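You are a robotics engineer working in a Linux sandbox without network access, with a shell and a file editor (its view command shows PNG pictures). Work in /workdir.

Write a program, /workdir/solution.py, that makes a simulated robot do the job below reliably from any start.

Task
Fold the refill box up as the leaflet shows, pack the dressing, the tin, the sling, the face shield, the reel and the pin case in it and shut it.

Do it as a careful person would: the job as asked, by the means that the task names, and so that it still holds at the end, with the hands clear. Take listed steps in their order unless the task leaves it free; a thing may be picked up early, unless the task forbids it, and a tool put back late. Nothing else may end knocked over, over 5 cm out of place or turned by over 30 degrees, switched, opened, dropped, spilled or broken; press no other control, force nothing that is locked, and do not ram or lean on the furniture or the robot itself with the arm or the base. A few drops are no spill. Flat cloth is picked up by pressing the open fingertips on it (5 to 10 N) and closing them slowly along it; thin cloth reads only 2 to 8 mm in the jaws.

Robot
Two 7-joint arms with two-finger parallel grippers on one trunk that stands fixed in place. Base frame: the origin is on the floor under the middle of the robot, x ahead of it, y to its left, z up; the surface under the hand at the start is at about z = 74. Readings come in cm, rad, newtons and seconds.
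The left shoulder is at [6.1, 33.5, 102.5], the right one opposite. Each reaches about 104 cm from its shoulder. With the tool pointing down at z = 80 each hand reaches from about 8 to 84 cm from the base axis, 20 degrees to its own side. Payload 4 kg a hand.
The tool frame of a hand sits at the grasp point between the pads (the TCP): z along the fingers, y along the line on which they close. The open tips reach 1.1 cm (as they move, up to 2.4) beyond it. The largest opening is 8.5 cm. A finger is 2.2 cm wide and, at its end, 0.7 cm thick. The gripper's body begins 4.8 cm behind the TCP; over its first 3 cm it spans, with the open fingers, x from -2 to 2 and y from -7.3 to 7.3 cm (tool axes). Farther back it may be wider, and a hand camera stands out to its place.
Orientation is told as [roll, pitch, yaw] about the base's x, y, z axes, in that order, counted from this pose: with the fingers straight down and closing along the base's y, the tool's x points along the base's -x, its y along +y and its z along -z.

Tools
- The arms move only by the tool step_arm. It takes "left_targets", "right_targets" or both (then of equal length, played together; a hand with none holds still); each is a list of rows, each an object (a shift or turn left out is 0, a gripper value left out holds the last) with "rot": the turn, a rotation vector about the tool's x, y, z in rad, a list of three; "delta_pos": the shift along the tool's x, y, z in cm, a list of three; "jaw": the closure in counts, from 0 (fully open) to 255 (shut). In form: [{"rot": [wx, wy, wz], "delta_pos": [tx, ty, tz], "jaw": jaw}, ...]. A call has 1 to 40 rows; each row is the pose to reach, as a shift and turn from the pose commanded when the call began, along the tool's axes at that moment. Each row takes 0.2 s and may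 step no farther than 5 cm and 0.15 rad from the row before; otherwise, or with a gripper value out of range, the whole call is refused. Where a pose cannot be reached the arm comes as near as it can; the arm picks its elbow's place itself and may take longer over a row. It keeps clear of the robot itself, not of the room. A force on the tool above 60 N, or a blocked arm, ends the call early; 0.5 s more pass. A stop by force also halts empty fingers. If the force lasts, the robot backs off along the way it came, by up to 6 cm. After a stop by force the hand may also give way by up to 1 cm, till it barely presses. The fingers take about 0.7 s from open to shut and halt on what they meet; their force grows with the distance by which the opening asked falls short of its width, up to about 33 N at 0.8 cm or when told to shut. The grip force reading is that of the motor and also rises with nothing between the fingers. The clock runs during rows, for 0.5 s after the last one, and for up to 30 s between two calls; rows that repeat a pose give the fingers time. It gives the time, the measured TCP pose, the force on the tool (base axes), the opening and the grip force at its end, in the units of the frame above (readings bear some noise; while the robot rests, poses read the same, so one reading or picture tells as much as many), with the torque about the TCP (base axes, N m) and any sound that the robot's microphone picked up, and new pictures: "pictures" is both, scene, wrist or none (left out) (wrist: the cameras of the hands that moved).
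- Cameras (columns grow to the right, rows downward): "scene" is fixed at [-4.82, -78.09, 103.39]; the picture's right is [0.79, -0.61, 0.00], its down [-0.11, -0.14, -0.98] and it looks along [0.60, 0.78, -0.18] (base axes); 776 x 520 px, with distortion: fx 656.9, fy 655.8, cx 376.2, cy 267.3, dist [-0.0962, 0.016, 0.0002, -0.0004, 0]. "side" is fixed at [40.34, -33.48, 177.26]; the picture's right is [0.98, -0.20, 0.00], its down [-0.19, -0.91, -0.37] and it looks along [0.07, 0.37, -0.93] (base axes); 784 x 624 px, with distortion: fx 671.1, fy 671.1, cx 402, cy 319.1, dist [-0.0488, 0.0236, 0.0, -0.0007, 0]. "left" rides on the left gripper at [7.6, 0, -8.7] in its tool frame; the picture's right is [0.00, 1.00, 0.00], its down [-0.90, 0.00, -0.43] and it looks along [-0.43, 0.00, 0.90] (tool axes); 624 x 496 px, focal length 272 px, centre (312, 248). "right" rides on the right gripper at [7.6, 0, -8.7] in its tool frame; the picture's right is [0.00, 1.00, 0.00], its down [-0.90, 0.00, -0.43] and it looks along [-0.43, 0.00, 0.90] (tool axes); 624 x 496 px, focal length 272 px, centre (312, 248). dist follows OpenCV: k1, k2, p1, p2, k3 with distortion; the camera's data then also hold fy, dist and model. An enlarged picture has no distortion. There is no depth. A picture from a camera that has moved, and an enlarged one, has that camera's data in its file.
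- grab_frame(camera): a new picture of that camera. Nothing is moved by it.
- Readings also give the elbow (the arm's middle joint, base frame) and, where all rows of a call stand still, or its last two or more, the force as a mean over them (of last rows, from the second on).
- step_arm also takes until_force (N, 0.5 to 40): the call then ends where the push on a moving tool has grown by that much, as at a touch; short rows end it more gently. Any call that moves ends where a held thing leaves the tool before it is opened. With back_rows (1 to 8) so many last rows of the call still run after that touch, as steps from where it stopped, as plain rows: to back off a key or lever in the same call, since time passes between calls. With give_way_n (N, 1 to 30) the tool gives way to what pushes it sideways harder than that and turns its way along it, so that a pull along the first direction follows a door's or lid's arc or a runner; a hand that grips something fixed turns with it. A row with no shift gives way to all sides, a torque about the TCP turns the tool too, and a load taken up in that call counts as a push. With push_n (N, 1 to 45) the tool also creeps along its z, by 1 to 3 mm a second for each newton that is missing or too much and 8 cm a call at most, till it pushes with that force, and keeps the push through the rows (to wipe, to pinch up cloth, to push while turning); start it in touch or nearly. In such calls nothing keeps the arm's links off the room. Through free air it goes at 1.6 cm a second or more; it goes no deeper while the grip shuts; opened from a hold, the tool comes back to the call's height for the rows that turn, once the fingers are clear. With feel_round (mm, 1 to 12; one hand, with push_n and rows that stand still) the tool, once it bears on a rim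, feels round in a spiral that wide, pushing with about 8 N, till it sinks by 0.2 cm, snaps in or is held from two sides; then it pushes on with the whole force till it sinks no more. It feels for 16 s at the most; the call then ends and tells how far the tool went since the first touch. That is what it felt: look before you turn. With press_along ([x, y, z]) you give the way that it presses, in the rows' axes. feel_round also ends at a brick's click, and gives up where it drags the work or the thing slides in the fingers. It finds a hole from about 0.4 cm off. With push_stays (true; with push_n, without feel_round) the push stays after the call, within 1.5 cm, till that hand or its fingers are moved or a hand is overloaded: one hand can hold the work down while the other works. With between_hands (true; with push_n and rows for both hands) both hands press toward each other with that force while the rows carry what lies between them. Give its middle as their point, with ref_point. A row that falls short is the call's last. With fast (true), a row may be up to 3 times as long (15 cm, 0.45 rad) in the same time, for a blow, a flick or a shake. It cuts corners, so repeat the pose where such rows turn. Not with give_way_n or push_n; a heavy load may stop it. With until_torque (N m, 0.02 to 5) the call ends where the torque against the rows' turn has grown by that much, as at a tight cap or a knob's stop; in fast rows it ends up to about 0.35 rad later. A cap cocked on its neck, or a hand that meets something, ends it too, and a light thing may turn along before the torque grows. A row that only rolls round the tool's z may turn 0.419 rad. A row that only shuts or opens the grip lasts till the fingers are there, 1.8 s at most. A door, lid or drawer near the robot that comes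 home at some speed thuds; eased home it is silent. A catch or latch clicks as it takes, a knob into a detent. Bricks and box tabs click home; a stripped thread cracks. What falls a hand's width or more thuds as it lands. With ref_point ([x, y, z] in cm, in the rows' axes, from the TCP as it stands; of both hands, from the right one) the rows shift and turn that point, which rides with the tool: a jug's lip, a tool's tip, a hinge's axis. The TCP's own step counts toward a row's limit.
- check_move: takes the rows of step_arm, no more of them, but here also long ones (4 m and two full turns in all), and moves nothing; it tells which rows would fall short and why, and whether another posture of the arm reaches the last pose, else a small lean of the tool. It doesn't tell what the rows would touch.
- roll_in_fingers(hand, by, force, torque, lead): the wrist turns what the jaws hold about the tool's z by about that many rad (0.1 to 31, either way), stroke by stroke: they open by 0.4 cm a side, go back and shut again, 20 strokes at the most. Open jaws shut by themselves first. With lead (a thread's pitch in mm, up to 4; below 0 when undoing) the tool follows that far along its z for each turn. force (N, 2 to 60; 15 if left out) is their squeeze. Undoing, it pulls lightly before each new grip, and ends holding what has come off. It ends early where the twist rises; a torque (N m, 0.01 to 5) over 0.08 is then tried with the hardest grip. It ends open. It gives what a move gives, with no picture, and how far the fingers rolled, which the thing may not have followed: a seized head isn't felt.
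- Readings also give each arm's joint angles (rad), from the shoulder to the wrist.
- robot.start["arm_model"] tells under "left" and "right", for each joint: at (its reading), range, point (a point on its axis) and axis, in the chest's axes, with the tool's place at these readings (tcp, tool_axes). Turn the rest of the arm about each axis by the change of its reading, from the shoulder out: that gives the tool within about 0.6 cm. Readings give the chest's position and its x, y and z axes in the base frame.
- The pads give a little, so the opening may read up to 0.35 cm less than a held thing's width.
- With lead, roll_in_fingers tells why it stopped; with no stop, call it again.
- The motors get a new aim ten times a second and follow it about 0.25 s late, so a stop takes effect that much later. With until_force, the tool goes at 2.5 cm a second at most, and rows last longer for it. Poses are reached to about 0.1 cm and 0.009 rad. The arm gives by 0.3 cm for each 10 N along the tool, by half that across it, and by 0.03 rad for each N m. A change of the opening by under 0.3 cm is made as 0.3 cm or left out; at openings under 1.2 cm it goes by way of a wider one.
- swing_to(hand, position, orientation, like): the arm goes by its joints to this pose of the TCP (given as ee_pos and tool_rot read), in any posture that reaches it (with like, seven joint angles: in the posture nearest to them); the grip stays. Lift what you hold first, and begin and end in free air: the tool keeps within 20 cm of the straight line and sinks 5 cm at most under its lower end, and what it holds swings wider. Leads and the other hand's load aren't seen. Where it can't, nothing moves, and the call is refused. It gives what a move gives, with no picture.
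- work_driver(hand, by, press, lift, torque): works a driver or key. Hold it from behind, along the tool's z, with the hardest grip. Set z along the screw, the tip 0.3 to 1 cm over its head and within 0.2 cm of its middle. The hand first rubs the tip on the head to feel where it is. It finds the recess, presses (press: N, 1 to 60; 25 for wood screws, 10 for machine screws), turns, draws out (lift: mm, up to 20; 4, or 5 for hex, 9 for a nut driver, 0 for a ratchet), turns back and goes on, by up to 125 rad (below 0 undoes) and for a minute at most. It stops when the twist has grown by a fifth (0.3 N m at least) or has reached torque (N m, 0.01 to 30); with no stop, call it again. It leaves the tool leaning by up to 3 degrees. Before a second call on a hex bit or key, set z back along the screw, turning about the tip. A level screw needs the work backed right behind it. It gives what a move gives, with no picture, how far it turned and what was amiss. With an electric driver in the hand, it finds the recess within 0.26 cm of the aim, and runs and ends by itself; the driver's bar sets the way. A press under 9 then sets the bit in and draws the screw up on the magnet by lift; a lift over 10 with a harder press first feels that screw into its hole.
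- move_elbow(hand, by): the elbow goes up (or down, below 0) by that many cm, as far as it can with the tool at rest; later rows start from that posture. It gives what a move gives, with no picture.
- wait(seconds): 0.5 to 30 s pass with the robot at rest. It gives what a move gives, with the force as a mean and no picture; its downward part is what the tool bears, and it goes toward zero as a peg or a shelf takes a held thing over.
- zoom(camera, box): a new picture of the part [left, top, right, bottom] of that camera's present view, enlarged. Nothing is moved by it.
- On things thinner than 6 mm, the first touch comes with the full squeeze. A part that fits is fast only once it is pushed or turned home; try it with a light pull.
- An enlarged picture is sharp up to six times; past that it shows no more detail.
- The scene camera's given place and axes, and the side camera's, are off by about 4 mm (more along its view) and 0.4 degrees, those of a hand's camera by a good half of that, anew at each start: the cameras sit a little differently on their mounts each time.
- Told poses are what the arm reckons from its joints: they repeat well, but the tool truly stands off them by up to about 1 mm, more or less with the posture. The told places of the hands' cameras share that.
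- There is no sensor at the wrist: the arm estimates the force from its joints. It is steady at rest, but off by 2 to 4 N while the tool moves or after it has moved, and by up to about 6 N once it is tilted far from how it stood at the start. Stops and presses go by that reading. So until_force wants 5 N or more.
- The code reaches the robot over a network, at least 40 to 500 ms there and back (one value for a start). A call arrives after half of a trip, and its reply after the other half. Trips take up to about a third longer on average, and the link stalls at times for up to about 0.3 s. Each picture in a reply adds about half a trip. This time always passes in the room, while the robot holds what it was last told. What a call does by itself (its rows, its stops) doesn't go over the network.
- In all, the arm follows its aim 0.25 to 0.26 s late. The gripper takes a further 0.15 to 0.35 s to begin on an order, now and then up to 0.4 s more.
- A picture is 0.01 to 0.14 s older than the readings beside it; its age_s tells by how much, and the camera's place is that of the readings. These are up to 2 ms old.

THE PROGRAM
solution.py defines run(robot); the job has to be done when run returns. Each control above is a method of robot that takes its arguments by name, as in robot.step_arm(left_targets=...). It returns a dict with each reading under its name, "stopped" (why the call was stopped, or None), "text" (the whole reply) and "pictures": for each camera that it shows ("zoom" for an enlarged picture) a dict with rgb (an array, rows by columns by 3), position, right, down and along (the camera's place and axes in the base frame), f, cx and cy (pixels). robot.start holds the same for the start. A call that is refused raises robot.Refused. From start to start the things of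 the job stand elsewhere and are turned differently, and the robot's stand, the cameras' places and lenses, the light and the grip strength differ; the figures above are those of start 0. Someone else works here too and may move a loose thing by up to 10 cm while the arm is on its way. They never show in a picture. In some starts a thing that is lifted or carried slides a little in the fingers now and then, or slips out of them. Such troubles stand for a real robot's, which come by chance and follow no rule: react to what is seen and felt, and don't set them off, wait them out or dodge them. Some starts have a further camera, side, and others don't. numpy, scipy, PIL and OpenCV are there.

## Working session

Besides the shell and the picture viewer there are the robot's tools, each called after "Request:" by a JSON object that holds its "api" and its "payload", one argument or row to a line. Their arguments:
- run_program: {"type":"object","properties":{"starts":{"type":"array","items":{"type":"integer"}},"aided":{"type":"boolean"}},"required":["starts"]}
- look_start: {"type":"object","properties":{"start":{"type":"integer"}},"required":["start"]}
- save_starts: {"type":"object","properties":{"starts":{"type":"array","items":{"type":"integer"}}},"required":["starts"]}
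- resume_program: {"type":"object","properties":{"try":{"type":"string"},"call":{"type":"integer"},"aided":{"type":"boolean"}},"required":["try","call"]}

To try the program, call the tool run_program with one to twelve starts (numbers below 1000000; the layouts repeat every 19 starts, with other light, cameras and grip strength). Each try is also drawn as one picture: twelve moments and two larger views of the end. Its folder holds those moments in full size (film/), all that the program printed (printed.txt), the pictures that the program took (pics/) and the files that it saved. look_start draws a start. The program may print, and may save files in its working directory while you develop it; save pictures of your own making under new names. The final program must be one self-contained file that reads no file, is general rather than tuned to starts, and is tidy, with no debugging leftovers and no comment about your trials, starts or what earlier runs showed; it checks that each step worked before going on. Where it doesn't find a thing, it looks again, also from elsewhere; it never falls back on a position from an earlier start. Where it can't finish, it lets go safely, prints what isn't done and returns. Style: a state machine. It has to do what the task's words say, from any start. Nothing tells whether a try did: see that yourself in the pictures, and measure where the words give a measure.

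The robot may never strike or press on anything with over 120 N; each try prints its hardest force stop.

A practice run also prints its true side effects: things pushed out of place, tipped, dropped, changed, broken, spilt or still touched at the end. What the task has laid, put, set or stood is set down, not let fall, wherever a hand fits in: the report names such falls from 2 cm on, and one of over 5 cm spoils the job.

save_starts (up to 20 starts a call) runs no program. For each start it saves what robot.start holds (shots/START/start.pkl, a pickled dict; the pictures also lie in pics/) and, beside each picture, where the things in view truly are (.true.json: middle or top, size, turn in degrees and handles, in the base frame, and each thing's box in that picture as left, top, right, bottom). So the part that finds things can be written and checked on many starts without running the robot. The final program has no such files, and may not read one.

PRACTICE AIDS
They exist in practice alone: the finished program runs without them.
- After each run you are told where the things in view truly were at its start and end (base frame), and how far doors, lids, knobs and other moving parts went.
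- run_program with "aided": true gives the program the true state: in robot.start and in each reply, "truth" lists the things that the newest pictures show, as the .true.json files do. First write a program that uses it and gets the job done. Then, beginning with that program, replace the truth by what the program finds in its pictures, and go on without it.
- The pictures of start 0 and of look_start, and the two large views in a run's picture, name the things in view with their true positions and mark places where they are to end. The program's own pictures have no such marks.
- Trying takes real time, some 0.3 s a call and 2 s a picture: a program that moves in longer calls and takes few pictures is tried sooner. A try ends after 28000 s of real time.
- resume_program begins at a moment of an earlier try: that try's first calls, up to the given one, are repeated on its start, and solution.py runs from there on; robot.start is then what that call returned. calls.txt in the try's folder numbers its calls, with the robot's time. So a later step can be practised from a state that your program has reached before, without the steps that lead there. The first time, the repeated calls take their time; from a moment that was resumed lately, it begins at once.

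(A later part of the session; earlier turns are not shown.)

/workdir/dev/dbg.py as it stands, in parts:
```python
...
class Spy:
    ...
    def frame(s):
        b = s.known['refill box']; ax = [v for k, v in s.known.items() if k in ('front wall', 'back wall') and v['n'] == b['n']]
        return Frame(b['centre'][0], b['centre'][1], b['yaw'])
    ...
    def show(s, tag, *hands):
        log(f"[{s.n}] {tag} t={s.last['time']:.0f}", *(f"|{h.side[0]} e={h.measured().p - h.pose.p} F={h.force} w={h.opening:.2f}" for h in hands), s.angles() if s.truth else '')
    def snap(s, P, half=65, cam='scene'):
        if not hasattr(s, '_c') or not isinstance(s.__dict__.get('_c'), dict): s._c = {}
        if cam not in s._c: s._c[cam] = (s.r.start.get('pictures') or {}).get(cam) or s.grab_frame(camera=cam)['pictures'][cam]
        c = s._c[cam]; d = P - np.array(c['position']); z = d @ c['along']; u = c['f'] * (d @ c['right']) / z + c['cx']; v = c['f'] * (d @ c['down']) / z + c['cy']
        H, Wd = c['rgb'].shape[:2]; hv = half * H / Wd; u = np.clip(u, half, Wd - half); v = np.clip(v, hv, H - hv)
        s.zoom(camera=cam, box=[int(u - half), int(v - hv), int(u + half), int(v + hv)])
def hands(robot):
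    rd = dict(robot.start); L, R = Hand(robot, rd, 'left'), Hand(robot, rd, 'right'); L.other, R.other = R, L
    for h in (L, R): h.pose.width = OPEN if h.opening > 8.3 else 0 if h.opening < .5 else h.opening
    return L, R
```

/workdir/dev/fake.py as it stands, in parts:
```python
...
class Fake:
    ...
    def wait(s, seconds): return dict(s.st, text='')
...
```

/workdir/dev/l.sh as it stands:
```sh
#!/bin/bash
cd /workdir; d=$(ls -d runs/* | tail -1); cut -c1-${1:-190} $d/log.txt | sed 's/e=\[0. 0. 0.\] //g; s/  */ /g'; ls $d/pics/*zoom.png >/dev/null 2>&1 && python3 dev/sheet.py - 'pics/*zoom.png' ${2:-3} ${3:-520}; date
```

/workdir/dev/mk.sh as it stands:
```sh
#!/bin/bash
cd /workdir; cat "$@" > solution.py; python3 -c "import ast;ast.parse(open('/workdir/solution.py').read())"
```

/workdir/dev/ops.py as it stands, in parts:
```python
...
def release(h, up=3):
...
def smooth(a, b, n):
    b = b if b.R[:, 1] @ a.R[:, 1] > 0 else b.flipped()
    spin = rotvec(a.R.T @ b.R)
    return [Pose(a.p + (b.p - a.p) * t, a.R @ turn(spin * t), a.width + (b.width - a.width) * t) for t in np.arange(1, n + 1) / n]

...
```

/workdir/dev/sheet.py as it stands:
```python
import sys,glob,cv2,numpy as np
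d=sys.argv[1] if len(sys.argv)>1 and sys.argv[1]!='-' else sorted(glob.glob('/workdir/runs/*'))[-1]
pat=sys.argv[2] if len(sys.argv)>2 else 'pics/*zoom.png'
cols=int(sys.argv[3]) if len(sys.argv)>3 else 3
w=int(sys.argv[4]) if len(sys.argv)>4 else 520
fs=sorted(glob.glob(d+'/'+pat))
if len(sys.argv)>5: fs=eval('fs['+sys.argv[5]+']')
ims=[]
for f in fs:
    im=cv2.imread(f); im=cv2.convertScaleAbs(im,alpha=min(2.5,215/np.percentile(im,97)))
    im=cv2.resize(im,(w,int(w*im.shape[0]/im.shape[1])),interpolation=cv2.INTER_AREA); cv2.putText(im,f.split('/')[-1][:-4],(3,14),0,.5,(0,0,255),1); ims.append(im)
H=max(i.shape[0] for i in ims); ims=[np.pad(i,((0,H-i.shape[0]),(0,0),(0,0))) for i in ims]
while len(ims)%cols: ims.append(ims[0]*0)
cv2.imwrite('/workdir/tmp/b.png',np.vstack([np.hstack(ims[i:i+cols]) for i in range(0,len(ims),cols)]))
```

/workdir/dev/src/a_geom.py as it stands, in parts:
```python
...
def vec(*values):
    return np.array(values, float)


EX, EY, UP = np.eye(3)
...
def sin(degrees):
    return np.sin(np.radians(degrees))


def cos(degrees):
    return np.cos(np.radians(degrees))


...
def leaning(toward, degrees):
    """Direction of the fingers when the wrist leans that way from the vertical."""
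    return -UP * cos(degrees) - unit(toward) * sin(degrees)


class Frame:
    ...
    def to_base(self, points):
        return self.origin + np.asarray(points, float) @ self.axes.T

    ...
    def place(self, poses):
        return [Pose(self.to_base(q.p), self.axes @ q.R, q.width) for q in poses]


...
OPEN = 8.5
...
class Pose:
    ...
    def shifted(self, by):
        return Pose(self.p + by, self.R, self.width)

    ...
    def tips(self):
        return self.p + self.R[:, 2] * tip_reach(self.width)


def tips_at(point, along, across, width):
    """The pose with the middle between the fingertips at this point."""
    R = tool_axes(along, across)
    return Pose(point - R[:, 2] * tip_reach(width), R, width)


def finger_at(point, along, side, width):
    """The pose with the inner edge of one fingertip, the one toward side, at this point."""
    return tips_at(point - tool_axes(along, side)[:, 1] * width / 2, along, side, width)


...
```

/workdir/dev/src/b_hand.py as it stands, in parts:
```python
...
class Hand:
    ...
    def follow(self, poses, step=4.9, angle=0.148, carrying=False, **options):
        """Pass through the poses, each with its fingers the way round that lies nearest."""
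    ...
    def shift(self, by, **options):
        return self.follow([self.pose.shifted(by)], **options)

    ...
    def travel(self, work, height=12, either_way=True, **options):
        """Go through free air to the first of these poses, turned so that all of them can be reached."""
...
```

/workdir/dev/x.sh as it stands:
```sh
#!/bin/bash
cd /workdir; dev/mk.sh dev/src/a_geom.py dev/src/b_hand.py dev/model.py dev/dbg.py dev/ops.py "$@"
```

Request:
{"api": "resume_program", "payload": {
  "try": "024_start10",
  "call": 108,
  "aided": true
}}

```text
start 10: the program ran to its end; ended at 313 s after 41 calls; force stops 0; side effects: rf roll is still touched; picture: runs/038_start10/film.png
truly, at the start (base frame, cm): refill box middle [51.7, 18.5, 74.1], turned -1.0 degrees; dressing middle [55.0, -10.3, 75.3], turned 68.0 degrees; refill box inside top [51.7, 18.7, 74.3], turned -1.0 degrees; tin middle [51.2, -18.8, 75.3], turned 61.0 degrees; sling middle [62.9, -13.7, 75.4], turned 71.0 degrees; face shield middle [70.8, -17.2, 75.3], turned 63.0 degrees; reel middle [59.1, -22.3, 75.2], turned 64.0 degrees; pin case middle [66.9, -25.8, 75.2], turned 67.0 degrees; refill box left front ear middle [38.5, 8.4, 74.1], turned to -0.0 degrees (shut 90.0, open 0.0); refill tray middle [61.0, -18.0, 74.6], turned 66.0 degrees; refill box front wall middle [51.6, 8.4, 74.1], turned to -0.0 degrees (shut 90.0, open 0.0); refill box left side middle [38.6, 18.7, 74.1], turned to 0.0 degrees (shut 90.0, open 0.0); refill box wall top middle [51.6, 5.6, 74.1], turned to -0.0 degrees (shut 90.0, open 0.0); refill box inner wall middle [51.5, 2.9, 74.1], turned to -0.0 degrees (shut 90.0, open 0.0); refill box left back ear middle [38.8, 28.7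, 74.1], turned to 0.0 degrees (shut 90.0, open 0.0); refill box back wall middle [51.9, 28.6, 74.1], turned to -0.0 degrees (shut 90.0, open 0.0)
truly, at the end (base frame, cm): refill box middle [51.2, 19.3, 74.1], turned -2.0 degrees; dressing middle [55.0, -10.3, 75.3], turned 68.0 degrees; refill box inside top [51.2, 19.5, 74.3], turned -2.0 degrees; tin middle [51.2, -18.8, 75.3], turned 61.0 degrees; sling middle [62.9, -13.7, 75.4], turned 71.0 degrees; face shield middle [70.8, -17.2, 75.3], turned 63.0 degrees; reel middle [59.1, -22.3, 75.2], turned 64.0 degrees; pin case middle [66.9, -25.8, 75.2], turned 67.0 degrees; refill box wall top middle [51.0, 12.0, 79.1], turned to 86.4 degrees (shut 90.0, open 0.0); refill box front wall middle [51.0, 11.6, 76.6], turned to 89.4 degrees (shut 90.0, open 0.0); refill box inner wall middle [51.0, 12.3, 76.7], turned to 92.7 degrees (shut 90.0, open 0.0); refill box right front ear middle [58.8, 11.8, 76.7], turned to 89.6 degrees (shut 90.0, open 0.0); refill box left front ear middle [43.3, 12.2, 76.7], turned to 89.7 degrees (shut 90.0, open 0.0); refill box lid flap middle [51.9, 42.3, 87.8], turned to 50.2 degrees (shut 90.0, open 0.0); refill box right side middle [61.9, 19.0, 76.6], turned to 89.0 degrees (shut 90.0, open 0.0); refill box left side middle [40.6, 19.6, 76.6], turned to 89.0 degrees (shut 90.0, open 0.0)
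truly, parts that move: refill box left front ear turns from 90 (shut) to 0 (open) degrees: -0 at the start, -0 to 172 on the way, 89.7 at the end; refill box front wall turns from 90 (shut) to 0 (open) degrees: -0 at the start, -0 to 90 on the way, 89.4 at the end; refill box left side turns from 90 (shut) to 0 (open) degrees: 0 at the start, 0 to 92 on the way, 89 at the end; refill box wall top turns from 90 (shut) to 0 (open) degrees: -0 at the start, -0 to 142.2 on the way, 86.4 at the end; refill box inner wall turns from 90 (shut) to 0 (open) degrees: -0 at the start, -0 to 107.6 on the way, 92.7 at the end; refill box left back ear turns from 90 (shut) to 0 (open) degrees: 0 at the start, 0 to 172 on the way, 88.4 at the end; refill box back wall turns from 90 (shut) to 0 (open) degrees: -0 at the start, -0.1 to 0.1 on the way, -0 at the end; refill box left lid wing turns from 90 (shut) to 0 (open) degrees: 0 at the start, 0 to 171.5 on the way, 94.1 at the end
```

```bash
cd /workdir && cat > dev/m.sh <<'EOF'
#!/bin/bash
cd /workdir; dev/l.sh 300 ${1:-3} ${2:-520} | sed 's/FW=\(89\|90\)?* //; s/IW=9[0-9]?* //; s/[LR]S=89?* //g; s/WT=8[0-9]?* //; s/[LR][BF]E=[0-9?]* //g; s/[LR]LW=95?* //g'
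EOF
chmod +x dev/m.sh; dev/m.sh
```

```text
[2] hold: room=1.6 q=[ 0.6 1.26 -0.67 0.92 0.34 0.63 0.63] t=227 |r e=[ 0.08 -0.04 -0.07] F=[-0.3 1.3 0.1] w=5.04 RLW=1 RS=90 box=[50.4, 19.2, 74.2],-1,0
[3] touch [ 0.1 15. 1.03] t=229 |r F=[0. 0.8 2. ] w=5.04 RLW=1 RS=90 box=[50.4, 19.2, 74.2],-1,0
[4] bear [-0.11 -0.16 -0.98] t=231 |r F=[-3.9 -4.5 32.1] w=5.44 RLW=1 RS=90 box=[50.4, 19.2, 74.1],-1,0
[5] lift: room=1.9 q=[-0.01 0.95 0.26 1.32 -0.24 0.97 -1.25] t=238 |l e=[ 0.08 -0.09 0.07] F=[ 1.1 0.2 -0.6] w=8.52 RLW=1 box=[50.4, 19.2, 74.2],-1,0
[7] z0=-0.13 pre=1.10 e=-0.34 f=15.8 t=241 |l e=[ 0.77 -0.03 0.2 ] F=[15.8 0. -1.1] w=8.56 RLW=4 box=[50.4, 19.3, 74.2],-1,0
[8] first t=243 |l e=[0.57 0.04 0.32] F=[9.8 0.5 2.2] w=8.56 RLW=44 box=[50.4, 19.3, 74.2],0,0
[10] over t=249 |l e=[ 0.14 -0.01 0.41] F=[ 0.3 -1.8 6.8] w=5.16 RLW=172 box=[50.4, 19.3, 74.2],0,0
[11] back t=251 box=[50.4, 19.3, 74.2],0,0
[12] lift: room=2.1 q=[-0.17 0.59 0.12 2.27 -0.4 0.23 -0.92] t=254 |l e=[-0.16 -0.02 -0.12] F=[-0.7 -0.4 0.4] w=8.52 box=[50.4, 19.3, 74.2],0,0
[14] z0=0.02 pre=1.10 e=-0.50 f=11.1 t=257 |l e=[-0.61 -0.03 -0.07] F=[-11.1 2.2 1. ] w=8.56 box=[50.6, 19.3, 74.2],-1,0
[15] z0=0.02 pre=1.33 e=-0.59 f=13.5 t=258 |l e=[-0.75 -0.01 -0.09] F=[-13.5 1.9 2.3] w=8.56 box=[50.6, 19.3, 74.2],-1,0
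[16] first t=260 |l e=[ 0.06 -0.07 0. ] F=[-0.9 -0.7 -0.3] w=8.52 LLW=5 box=[50.8, 19.3, 74.2],-1,0
[18] over t=266 |l e=[ 0.13 -0.09 0.19] F=[-1. -2.2 5.1] w=5.08 LLW=172 box=[51.2, 19.2, 74.2],-2,0
[19] back t=268 LLW=94 box=[51.2, 19.2, 74.2],-2,0
[20] lift: room=3.2 q=[ 0.05 0.86 0.62 1.71 -0.72 0.85 -2.18] t=272 |l e=[ 0.08 -0. -0.03] F=[ 0.6 0. -0.6] w=8.52 LLW=94 box=[51.2, 19.2, 74.2],-2,0
[22] z0=0.01 pre=1.10 e=-0.10 f=11.8 t=275 |l e=[0.13 1. 0.06] F=[-0.4 11.8 -1. ] w=8.56 LLW=94 LF=2 box=[51.2, 19.2, 74.2],-2,0
[23] first t=277 |l e=[0.06 0.85 0.17] F=[-1.3 11. 3.5] w=8.56 LLW=94 LF=42 box=[51.3, 19.2, 74.2],-2,0
[25] over t=282 |l e=[0.07 0.29 0.11] F=[-0.5 4.7 1.1] w=8.52 LLW=94 LF=95 box=[51.3, 19.1, 74.2],-2,0
[26] back t=284 LLW=94 LF=50 box=[51.3, 19.1, 74.2],-2,0
 release [ 3.1 -1.9 34.6] [ 0.7 0.05 -0.25]
 (28 step_arm) stopped in row 2 (right hand): the held thing left the tool; the commanded pose is now the measured one
 released [0.02 0.04 0.06]
[32] touch [ 0.12 -6.54 6.19] t=294 |r F=[ 1.6 -0.8 1.7] w=3.96 LLW=94? LF=50 box=[51.3, 19.3, 74.1],-2,0
[33] bear [-0.15 -0.16 -0.97] t=296 |r F=[ 1.4 -0.5 15.7] w=4.00 LLW=94? LF=50 box=[51.3, 19.3, 74.1],-2,0
[34] above room=2.8 t=297 |l e=[ 0.05 0.13 -0.1 ] F=[ 0.3 -1.4 0.3] w=7.04 LLW=94? LF=50 box=[51.3, 19.3, 74.2],-2,0
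[36] pinch t=301 |l e=[0.12 0.01 0.12] F=[-0.6 0.5 4.6] w=0.32 LLW=94? LF=89 box=[51.3, 19.3, 74.2],-2,0
[37] up t=307 |l e=[ 0.02 -0.02 0.06] F=[ 3.7 -1.3 2.8] w=0.32 LLW=94? L=11 LF=43 box=[51.2, 19.3, 74.1],-1,0
[38] down t=310 |l e=[-0.02 0.13 0.03] F=[0.2 1.3 2.6] w=0.32 LLW=94? L=3 LF=51 box=[51.2, 19.3, 74.1],-2,0
[39] off t=312 |l e=[-0.07 0.07 -0.05] F=[ 1.2 -0.5 -1.4] w=5.04 LLW=94? L=3? LF=50 box=[51.2, 19.3, 74.1],-2,0
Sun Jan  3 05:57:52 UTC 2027
```

```bash
cd /workdir && cat >> dev/ops.py <<'EOF'

def shut(S, L, R, box):
    sn = lambda: S.snap(box.to_base(vec(0, -2, 6)), 90)
    def push(bw, ld, r, lean):
        phi = bw + ld; along = leaning(EY, lean); rear = vec(0, cos(lean), -sin(lean))
        P = vec(0, 7.66 + 4.9 * cos(bw) + min(r, 14.4) * cos(phi) + .15 * sin(phi), .15 + 4.9 * sin(bw) + min(r, 14.4) * sin(phi) - .15 * cos(phi))
        P = P + along * max(0, r - 14.4) + rear * .75 * (phi < 180 - lean)
        return box.place([finger_at(P, along, -EY, OPEN)])[0]
    cage = lambda lean, y=7.87: box.place([finger_at(vec(0, y, 3.8), leaning(EY, lean), EY, OPEN)])[0]
    def T(y, z, lean=35): return box.place([tips_at(vec(0, y - 1.1 * cos(lean), z - 1.1 * sin(lean)), leaning(-EY, lean), EX, 4)])[0]
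    P = [push(40, 0, 16.6, 15).shifted(box.axes @ EY * 1.5), push(55, 4, 16.6, 15), push(72, 8, 12, 18), push(88, 12, 11, 22), push(90, 25, 9.5, 28), push(90, 40, 8.5, 33), push(90, 52, 7.8, 35), cage(35), cage(33)]
    L.travel(P + [cage(10)], height=21); S.show('L room %.1f' % L.planned, L)
    L.follow(P[1:5], step=2); S.show(' p', L)
    L.follow(P[5:], step=1); S.show(' caged', L); sn()
    release(R, .25); R.shift(-7 * R.pose.R[:, 2]); S.show(' R off', L)
    R.follow([T(-12, 12), T(-8.2, 11)]); S.show(' R over', R)
    for y, z in ((-7.7, 9.3), (-7.0, 8.4), (-5.7, 7.8)):
        R.follow([T(y, z)], step=.6); S.show(' tuck', L, R)
    sn()
    L.follow([cage(27.5)], angle=.04); S.show(' L71', L, R)
    R.follow([T(-5.9, 6.8)], step=.6); S.show(' tuck', L, R)
    L.follow([cage(22)], angle=.04); S.show(' L76', L, R); sn()
    R.follow([T(-9, 7.5), T(-16, 14)], step=2); S.show(' away', L)
    for lean in (15, 9, 6):
        L.follow([cage(lean)], angle=.04); S.show(' lean%d' % lean, L)
    S.wait(seconds=6); sn()
    L.shift(box.axes @ vec(0, .5, .8), step=.3); S.show('up1', L); L.shift(vec(0, 0, 1), step=.3); S.show('up2', L); L.shift(vec(0, 0, 8), step=1); S.show('free', L); sn()
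    S.wait(seconds=10); L.shift(UP); S.show('later', L)
EOF
cat > dev/e22.py <<'EOF'
def run(robot):
    S = Spy(robot); L, R = hands(S); box = S.frame()
    R.rest = R.pose; R.zero = vec(0, 0, 1.5); R.point = R.pose.tips()
    shut(S, L, R, box)
EOF
dev/x.sh dev/e22.py
```

```text
(no output)
```

Request:
{"api": "resume_program", "payload": {
  "try": "038_start10",
  "call": 147,
  "aided": true
}}

```text
start 10: the program ran to its end; ended at 374 s after 28 calls; force stops 0; side effects: none; picture: runs/039_start10/film.png
truly, at the start (base frame, cm): refill box middle [51.7, 18.5, 74.1], turned -1.0 degrees; dressing middle [55.0, -10.3, 75.3], turned 68.0 degrees; refill box inside top [51.7, 18.7, 74.3], turned -1.0 degrees; tin middle [51.2, -18.8, 75.3], turned 61.0 degrees; sling middle [62.9, -13.7, 75.4], turned 71.0 degrees; face shield middle [70.8, -17.2, 75.3], turned 63.0 degrees; reel middle [59.1, -22.3, 75.2], turned 64.0 degrees; pin case middle [66.9, -25.8, 75.2], turned 67.0 degrees; refill box left front ear middle [38.5, 8.4, 74.1], turned to -0.0 degrees (shut 90.0, open 0.0); refill tray middle [61.0, -18.0, 74.6], turned 66.0 degrees; refill box front wall middle [51.6, 8.4, 74.1], turned to -0.0 degrees (shut 90.0, open 0.0); refill box left side middle [38.6, 18.7, 74.1], turned to 0.0 degrees (shut 90.0, open 0.0); refill box wall top middle [51.6, 5.6, 74.1], turned to -0.0 degrees (shut 90.0, open 0.0); refill box inner wall middle [51.5, 2.9, 74.1], turned to -0.0 degrees (shut 90.0, open 0.0); refill box left back ear middle [38.8, 28.7, 74.1], turned to 0.0 degrees (shut 90.0, open 0.0); refill box back wall middle [51.9, 28.6, 74.1], turned to -0.0 degrees (shut 90.0, open 0.0)
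truly, at the end (base frame, cm): refill box middle [49.8, -3.5, 75.8], turned -2.0 degrees; dressing middle [55.0, -10.3, 75.3], turned 68.0 degrees; refill box inside top [49.8, -3.3, 75.9], turned -2.0 degrees; tin middle [51.2, -18.8, 75.3], turned 61.0 degrees; sling middle [62.9, -13.7, 75.4], turned 71.0 degrees; face shield middle [70.8, -17.2, 75.3], turned 63.0 degrees; reel middle [59.1, -22.3, 75.2], turned 64.0 degrees; pin case middle [66.9, -25.8, 75.2], turned 67.0 degrees; refill box lid flap middle [50.6, 20.3, 85.6], turned to 60.0 degrees (shut 90.0, open 0.0); refill box wall top middle [49.5, -9.7, 82.1], turned to 89.0 degrees (shut 90.0, open 0.0); refill box lid middle [50.4, 14.6, 79.6], turned to 18.1 degrees (shut 90.0, open 0.0); refill box inner wall middle [49.5, -9.8, 79.7], turned to 90.1 degrees (shut 90.0, open 0.0); refill box right back ear middle [58.0, 4.0, 76.6], turned to 87.7 degrees (shut 90.0, open 0.0); refill box front wall middle [49.5, -10.5, 79.8], turned to 89.4 degrees (shut 90.0, open 0.0); refill box back wall middle [50.1, 6.3, 74.8], turned to 28.5 degrees (shut 90.0, open 0.0); refill box left back ear middle [42.1, 4.5, 76.6], turned to 88.0 degrees (shut 90.0, open 0.0)
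truly, parts that move: refill box left front ear turns from 90 (shut) to 0 (open) degrees: -0 at the start, -0 to -0 on the way, -0 at the end; refill box front wall turns from 90 (shut) to 0 (open) degrees: -0 at the start, -0 to 89.5 on the way, 89.4 at the end; refill box left side turns from 90 (shut) to 0 (open) degrees: 0 at the start, 0 to 89.1 on the way, 89.1 at the end; refill box wall top turns from 90 (shut) to 0 (open) degrees: -0 at the start, -0 to 89 on the way, 89 at the end; refill box inner wall turns from 90 (shut) to 0 (open) degrees: -0 at the start, -0 to 97.4 on the way, 90.1 at the end; refill box left back ear turns from 90 (shut) to 0 (open) degrees: 0 at the start, 0 to 88.4 on the way, 88 at the end; refill box back wall turns from 90 (shut) to 0 (open) degrees: -0 at the start, -0.1 to 28.5 on the way, 28.5 at the end; refill box right side turns from 90 (shut) to 0 (open) degrees: 90 at the start, 88.7 to 90 on the way, 89.1 at the end
```

```bash
cd /workdir && dev/m.sh
```

```text
[1] L room 4.7 t=318 |l e=[ 0.06 0.09 -0.04] F=[0.8 0.8 1.2] w=8.60 LF=95 box=[51.2, 19.3, 74.1],-2,0
[2] p t=322 |l e=[-0. -0.04 0.02] F=[-1.9 0. 0. ] w=8.52 BW=28 L=19 LF=55 box=[49.7, 4.8, 74.1],-4,0
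[3] caged t=325 |l e=[-0.06 0.01 0.02] F=[-3.2 -1.1 -0.2] w=8.52 BW=28 LLW=94 L=18 LF=58 box=[49.8, 0.7, 76.1],-3,14
 release [ 0.5 -0.3 0.7] [-0.39 -0.42 -2.4 ]
 released [ 0.01 0. -0.01]
[7] R off t=329 |l e=[-0.04 -0.01 0.03] F=[-3.2 -0.7 -1. ] w=8.52 BW=28 LLW=94? L=18 LF=58 box=[49.8, 0.7, 76.0],-3,14
[8] R over t=331 |r e=[ 0.04 -0.14 -0.18] F=[0.7 0. 1.3] w=3.96 BW=28 LLW=94 L=18 LF=58 box=[49.8, 0.7, 76.0],-3,14
[9] tuck t=333 |l e=[-0.04 -0.06 0.06] F=[-2.9 -0.2 0.2] w=8.52 |r e=[ 0.02 -0.06 -0. ] F=[-0.1 0.6 1.3] w=3.96 BW=28 LLW=94 L=18 LF=58 box=[49.8, 0.7, 76.0],-3,14
[10] tuck t=334 |l e=[-0.04 -0.06 0.06] F=[-2.9 -0.3 0.1] w=8.52 |r e=[-0.05 -0.03 -0.03] F=[0.1 0.9 1.2] w=3.96 BW=28 LLW=94 L=18 LF=58 box=[49.8, 0.7, 76.0],-3,14
[11] tuck t=336 |l e=[-0.04 -0.05 0.06] F=[-3. -0.3 0.1] w=8.52 |r e=[-0.01 -0.11 -0.02] F=[0.5 0.4 0.7] w=3.96 BW=28 LLW=94 L=18 LF=58 box=[49.8, 0.7, 76.0],-3,14
[13] L71 t=338 |l e=[-0.09 -0.03 0.05] F=[-2.7 -0.9 0. ] w=8.52 |r e=[-0.01 -0.12 -0. ] F=[0.8 0.4 0.7] w=3.96 BW=28 LLW=94 L=18 LF=58 box=[49.8, -0.3, 76.2],-3,15
[14] tuck t=340 |l e=[-0.08 -0.02 0.07] F=[-2.7 -0.9 -0.2] w=8.52 |r e=[-0.03 -0.08 -0.05] F=[0.9 0.1 1.6] w=3.96 BW=28 LLW=94 L=18 LF=58 box=[49.8, -0.3, 76.2],-3,15
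[15] L76 t=341 |l e=[-0.08 -0.04 0.02] F=[-2.1 -0.4 0.4] w=8.52 |r e=[-0.02 -0.08 -0. ] F=[ 1. -0.1 1.9] w=3.96 BW=28 LLW=94 L=18 LF=58 box=[49.7, -1.3, 76.3],-3,17
[17] away t=344 |l e=[-0.08 -0.07 0.05] F=[-2.1 -0.4 -0.1] w=8.52 BW=28? LLW=94 L=18 LF=58 box=[49.7, -1.3, 76.3],-3,17
[18] lean15 t=346 |l e=[-0.09 -0.05 0.03] F=[-1.1 0.5 -0.3] w=8.52 BW=28? LLW=94 L=18 LF=58 box=[49.7, -2.6, 76.6],-3,19
[19] lean9 t=347 |l e=[-0.16 -0.02 0.08] F=[-0.4 -1. 0.6] w=8.52 BW=28? LLW=94 L=18 LF=62 box=[49.8, -3.0, 77.0],-2,22
[20] lean6 t=348 |l e=[-0.14 -0.05 -0.02] F=[-2.3 -1.5 0. ] w=8.52 BW=28? LLW=94 L=18 LF=61 box=[49.8, -3.0, 77.2],-2,24
[23] up1 t=357 |l e=[-0.07 -0.07 0.07] F=[-1.5 -1.8 -1.3] w=8.52 BW=28? LLW=94 L=18 LF=61 box=[49.8, -3.1, 77.0],-2,22
[24] up2 t=359 |l e=[-0.14 -0.04 -0.01] F=[-0.7 -0.1 -1.4] w=8.52 BW=28? LLW=94 L=18 LF=61 box=[49.8, -3.3, 76.6],-2,19
[25] free t=361 |l e=[-0.08 -0.01 0.04] F=[-1.1 -0.6 -2.1] w=8.52 BW=28 LLW=94? L=18 LF=60 box=[49.8, -3.5, 75.8],-2,12
[28] later t=374 |l e=[-0.05 0. 0. ] F=[-1.2 -1.2 -0.8] w=8.52 BW=28 LLW=94? L=18 LF=60 box=[49.8, -3.5, 75.8],-2,12
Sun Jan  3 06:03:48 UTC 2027
```

View /workdir/tmp/b.png

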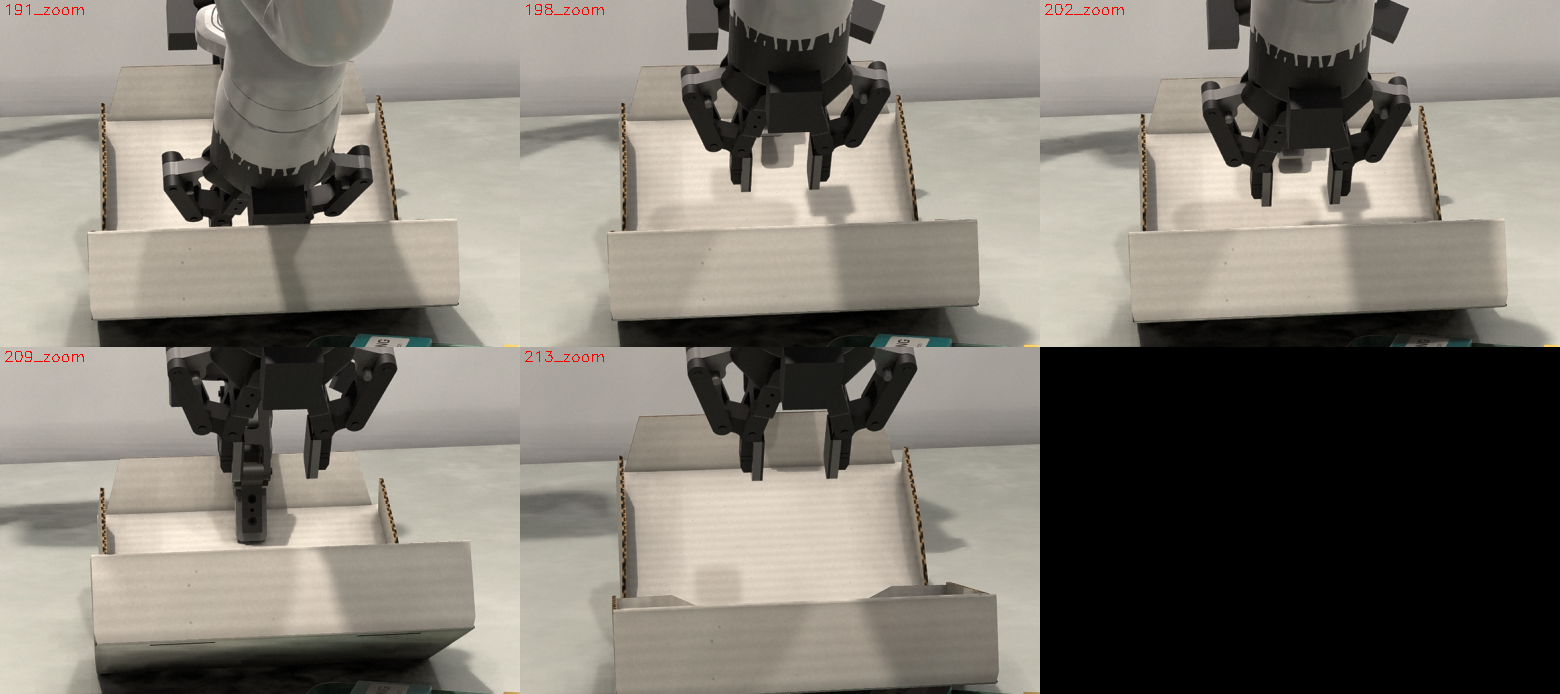

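```bash
cd /workdir && python3 - <<'EOF'
s = open('dev/ops.py').read()
a = s.index("    P = [push(40, 0, 16.6, 15)"); b = s.index("    release(R, .25)")
s = s[:a] + '''    def edge(bw, ld, r, lean, roll=0):
        phi = bw + ld; along = leaning(EY, lean); rear = vec(0, cos(lean), -sin(lean))
        P = vec(0, 7.66 + 4.9 * cos(bw) + min(r, 14.4) * cos(phi) + .15 * sin(phi), .15 + 4.9 * sin(bw) + min(r, 14.4) * sin(phi) - .15 * cos(phi))
        return box.place([tips_at(P + along * max(0, r - 14.4) + rear * 1.1, along, EX * cos(roll) + rear * sin(roll), .6)])[0]
    P = [edge(22, 0, 16.8, 12).shifted(box.axes @ EY * 1.5), edge(22, 2, 16.8, 12), edge(38, 4, 16.8, 12), edge(55, 7, 16.6, 12), edge(72, 10, 12.5, 16), edge(88, 13, 11.5, 20), edge(90, 25, 10, 26)]
    Q = [edge(90, 30, 9.5, 28, 45), edge(90, 35, 9, 30, 90)]
    Q += smooth(Q[-1], push(90, 40, 8.5, 33), 8)
    C = [push(90, 52, 7.8, 35), cage(35), cage(33)]
    L.travel(P + Q + C + [cage(10)], height=19); S.show('L room %.1f' % L.planned, L)
    L.follow(P[1:], step=2); S.show(' p', L)
    L.follow(Q, step=1); S.show(' rolled', L)
    L.follow(C, step=1); S.show(' caged', L); sn()
''' + s[b:]
open('dev/ops.py', 'w').write(s)
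EOF
dev/x.sh dev/e22.py
```

```text
(no output)
```

Request:
{"api": "resume_program", "payload": {
  "try": "038_start10",
  "call": 147,
  "aided": true
}}

```text
start 10: the program ran to its end; ended at 379 s after 29 calls; force stops 0; side effects: none; picture: runs/040_start10/film.png
truly, at the start (base frame, cm): refill box middle [51.7, 18.5, 74.1], turned -1.0 degrees; dressing middle [55.0, -10.3, 75.3], turned 68.0 degrees; refill box inside top [51.7, 18.7, 74.3], turned -1.0 degrees; tin middle [51.2, -18.8, 75.3], turned 61.0 degrees; sling middle [62.9, -13.7, 75.4], turned 71.0 degrees; face shield middle [70.8, -17.2, 75.3], turned 63.0 degrees; reel middle [59.1, -22.3, 75.2], turned 64.0 degrees; pin case middle [66.9, -25.8, 75.2], turned 67.0 degrees; refill box left front ear middle [38.5, 8.4, 74.1], turned to -0.0 degrees (shut 90.0, open 0.0); refill tray middle [61.0, -18.0, 74.6], turned 66.0 degrees; refill box front wall middle [51.6, 8.4, 74.1], turned to -0.0 degrees (shut 90.0, open 0.0); refill box left side middle [38.6, 18.7, 74.1], turned to 0.0 degrees (shut 90.0, open 0.0); refill box wall top middle [51.6, 5.6, 74.1], turned to -0.0 degrees (shut 90.0, open 0.0); refill box inner wall middle [51.5, 2.9, 74.1], turned to -0.0 degrees (shut 90.0, open 0.0); refill box left back ear middle [38.8, 28.7, 74.1], turned to 0.0 degrees (shut 90.0, open 0.0); refill box back wall middle [51.9, 28.6, 74.1], turned to -0.0 degrees (shut 90.0, open 0.0)
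truly, at the end (base frame, cm): refill box middle [51.2, 19.0, 74.1], turned -2.0 degrees; dressing middle [55.0, -10.3, 75.3], turned 68.0 degrees; refill box inside top [51.2, 19.2, 74.3], turned -2.0 degrees; tin middle [51.2, -18.8, 75.3], turned 61.0 degrees; sling middle [62.9, -13.7, 75.4], turned 71.0 degrees; face shield middle [70.8, -17.2, 75.3], turned 63.0 degrees; reel middle [59.1, -22.3, 75.2], turned 64.0 degrees; pin case middle [66.9, -25.8, 75.2], turned 67.0 degrees; refill box lid middle [51.3, 20.2, 81.0], turned to 78.4 degrees (shut 90.0, open 0.0); refill box back wall middle [51.5, 26.9, 76.6], turned to 85.9 degrees (shut 90.0, open 0.0); refill box lid flap middle [51.0, 12.7, 81.0], turned to 89.4 degrees (shut 90.0, open 0.0); refill box wall top middle [51.0, 11.7, 79.0], turned to 93.3 degrees (shut 90.0, open 0.0); refill box right lid wing middle [61.3, 19.0, 79.3], turned to 94.2 degrees (shut 90.0, open 0.0); refill box left lid wing middle [41.2, 19.7, 79.3], turned to 93.0 degrees (shut 90.0, open 0.0); refill box right back ear middle [59.4, 26.1, 76.6], turned to 89.3 degrees (shut 90.0, open 0.0); refill box left back ear middle [43.6, 26.7, 76.6], turned to 89.3 degrees (shut 90.0, open 0.0)
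truly, parts that move: refill box left front ear turns from 90 (shut) to 0 (open) degrees: -0 at the start, -0 to -0 on the way, -0 at the end; refill box front wall turns from 90 (shut) to 0 (open) degrees: -0 at the start, -0 to 89.4 on the way, 89.4 at the end; refill box left side turns from 90 (shut) to 0 (open) degrees: 0 at the start, 0 to 89 on the way, 89 at the end; refill box wall top turns from 90 (shut) to 0 (open) degrees: -0 at the start, -0 to 93.3 on the way, 93.3 at the end; refill box inner wall turns from 90 (shut) to 0 (open) degrees: -0 at the start, -0 to 92.7 on the way, 92.2 at the end; refill box left back ear turns from 90 (shut) to 0 (open) degrees: 0 at the start, 0 to 90.1 on the way, 89.3 at the end; refill box back wall turns from 90 (shut) to 0 (open) degrees: -0 at the start, -0 to 90.5 on the way, 85.9 at the end; refill box lid flap turns from 90 (shut) to 0 (open) degrees: 50.2 at the start, 50.1 to 104.1 on the way, 89.4 at the end
```

```bash
cd /workdir && dev/m.sh
```

```text
[1] L room 4.7 t=320 |l e=[ 0.01 0.01 -0.11] F=[-1.5 -0.7 0.4] w=0.68 LF=50 box=[51.2, 19.3, 74.1],-2,0
[2] p t=324 |l e=[-0.02 0.02 0.1 ] F=[-1.3 0.9 1.8] w=0.64 BW=90 LLW=94 L=24 LF=50 box=[51.2, 19.3, 74.2],-2,0
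[3] rolled t=329 |l e=[0.03 0. 0.12] F=[-2.4 -0.5 2.7] w=8.52 BW=90 LLW=94? L=38 LF=50 box=[51.2, 19.3, 74.1],-2,0
[4] caged t=331 |l e=[-0.02 0. 0.07] F=[-2.4 2. 2. ] w=8.56 BW=90 LLW=94? L=63 LF=50 box=[51.2, 19.3, 74.2],-2,0
 release [ 1.2 0.9 13.3] [ 0.01 -0.01 0. ]
 released [ 0.08 0.05 -0.2 ]
[8] R off t=335 |l e=[ 0.02 -0.02 0.1 ] F=[-2.7 1.3 2.6] w=8.52 BW=90 LLW=94? L=62 LF=50 box=[51.3, 19.2, 74.1],-2,0
[9] R over t=336 |r e=[ 0.13 0.08 -0.14] F=[ 0.3 -0.4 1.1] w=3.96 BW=90 LLW=94? L=62 LF=51 box=[51.3, 19.1, 74.1],-2,0
[10] tuck t=338 |l e=[0.01 0.03 0.02] F=[-2.5 0.4 -0.3] w=8.52 |r e=[ 0.13 0.09 -0.06] F=[-0.3 -1.3 3.1] w=3.96 BW=90 LLW=94? L=66 LF=61 box=[51.3, 19.5, 74.1],-2,0
[11] tuck t=339 |l e=[-0. 0.05 0.03] F=[-2.6 2. -0.5] w=8.52 |r e=[ 0.11 0.05 -0.08] F=[ 0.7 -2.8 2.9] w=4.00 BW=90 LLW=94? L=67 LF=80 box=[51.3, 19.6, 74.1],-2,0
[12] tuck t=340 |l e=[0.02 0.15 0.02] F=[-2.5 3.3 -0.8] w=8.52 |r e=[ 0.11 -0.09 -0.02] F=[ 0.3 -5.1 4. ] w=4.00 BW=88 LLW=94? L=69 LF=102 box=[51.3, 19.6, 74.1],-2,0
[14] L71 t=342 |l e=[0.08 0.15 0.23] F=[-2. 4.4 2.7] w=8.56 |r e=[ 0.11 -0.1 -0.28] F=[ 0.9 -4.2 1.2] w=4.00 BW=88 LLW=94? L=70 LF=104 box=[51.3, 19.5, 74.1],-2,0
[15] tuck t=344 |l e=[0.07 0.16 0.12] F=[-3.2 3.8 1. ] w=8.52 |r e=[ 0.1 -0. -0.09] F=[ 0.8 -2.8 3.3] w=4.00 BW=88 LLW=94? L=74 LF=104 box=[51.3, 19.5, 74.1],-2,0
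[16] L76 t=345 |l e=[0.05 0.11 0.32] F=[-1.5 3.9 4.5] w=8.56 |r e=[ 0.08 -0.11 -0.35] F=[ 1. -2.8 0.6] w=3.96 BW=88 LLW=94? L=75 LF=104 box=[51.3, 19.4, 74.1],-2,0
[18] away t=349 |l e=[-0.01 -0.06 0.22] F=[-1.3 0.5 3.5] w=8.52 BW=87 LLW=94 L=77 LF=90 box=[51.3, 19.0, 74.1],-2,0
[19] lean15 t=350 |l e=[ 0.04 -0.03 1.05] F=[-4.6 2.3 17.5] w=8.64 BW=86 LLW=94 L=78 LF=89 box=[51.3, 19.0, 74.1],-2,0
[20] lean9 t=352 |l e=[ 0.07 -0.44 1.78] F=[-7.1 -1.3 30.5] w=8.56 BW=86 LLW=94 L=78 LF=89 WT=90 box=[51.3, 19.0, 74.1],-2,0
[21] lean6 t=353 |l e=[ 0.08 -0.75 2. ] F=[-8.7 -4.9 34.8] w=8.48 BW=86 LLW=94 L=78 LF=89 WT=91 box=[51.3, 19.0, 74.1],-2,0
[24] up1 t=362 |l e=[ 0.14 -0.45 1.41] F=[-5.7 -3.6 23. ] w=8.64 BW=86 LLW=93 L=79 LF=89 RLW=94 WT=93 box=[51.3, 19.0, 74.1],-2,0
[25] up2 t=364 |l e=[ 0.13 -0.3 0.54] F=[-1. -3.4 7.4] w=8.68 BW=86 LLW=93 L=78 LF=89 RLW=94 WT=93 box=[51.3, 19.0, 74.1],-2,0
[26] free t=366 |l e=[-0.02 0.03 0.06] F=[-2.3 -0.2 -1.8] w=8.52 BW=86 LLW=93 L=78 LF=89 RLW=94 WT=93 box=[51.2, 19.0, 74.1],-2,0
[29] later t=378 |l e=[0.04 0.02 0. ] F=[-1. 0.3 0. ] w=8.52 BW=86 LLW=93 L=78 LF=89 RLW=94 WT=93 box=[51.2, 19.0, 74.1],-2,0
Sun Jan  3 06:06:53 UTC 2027
```

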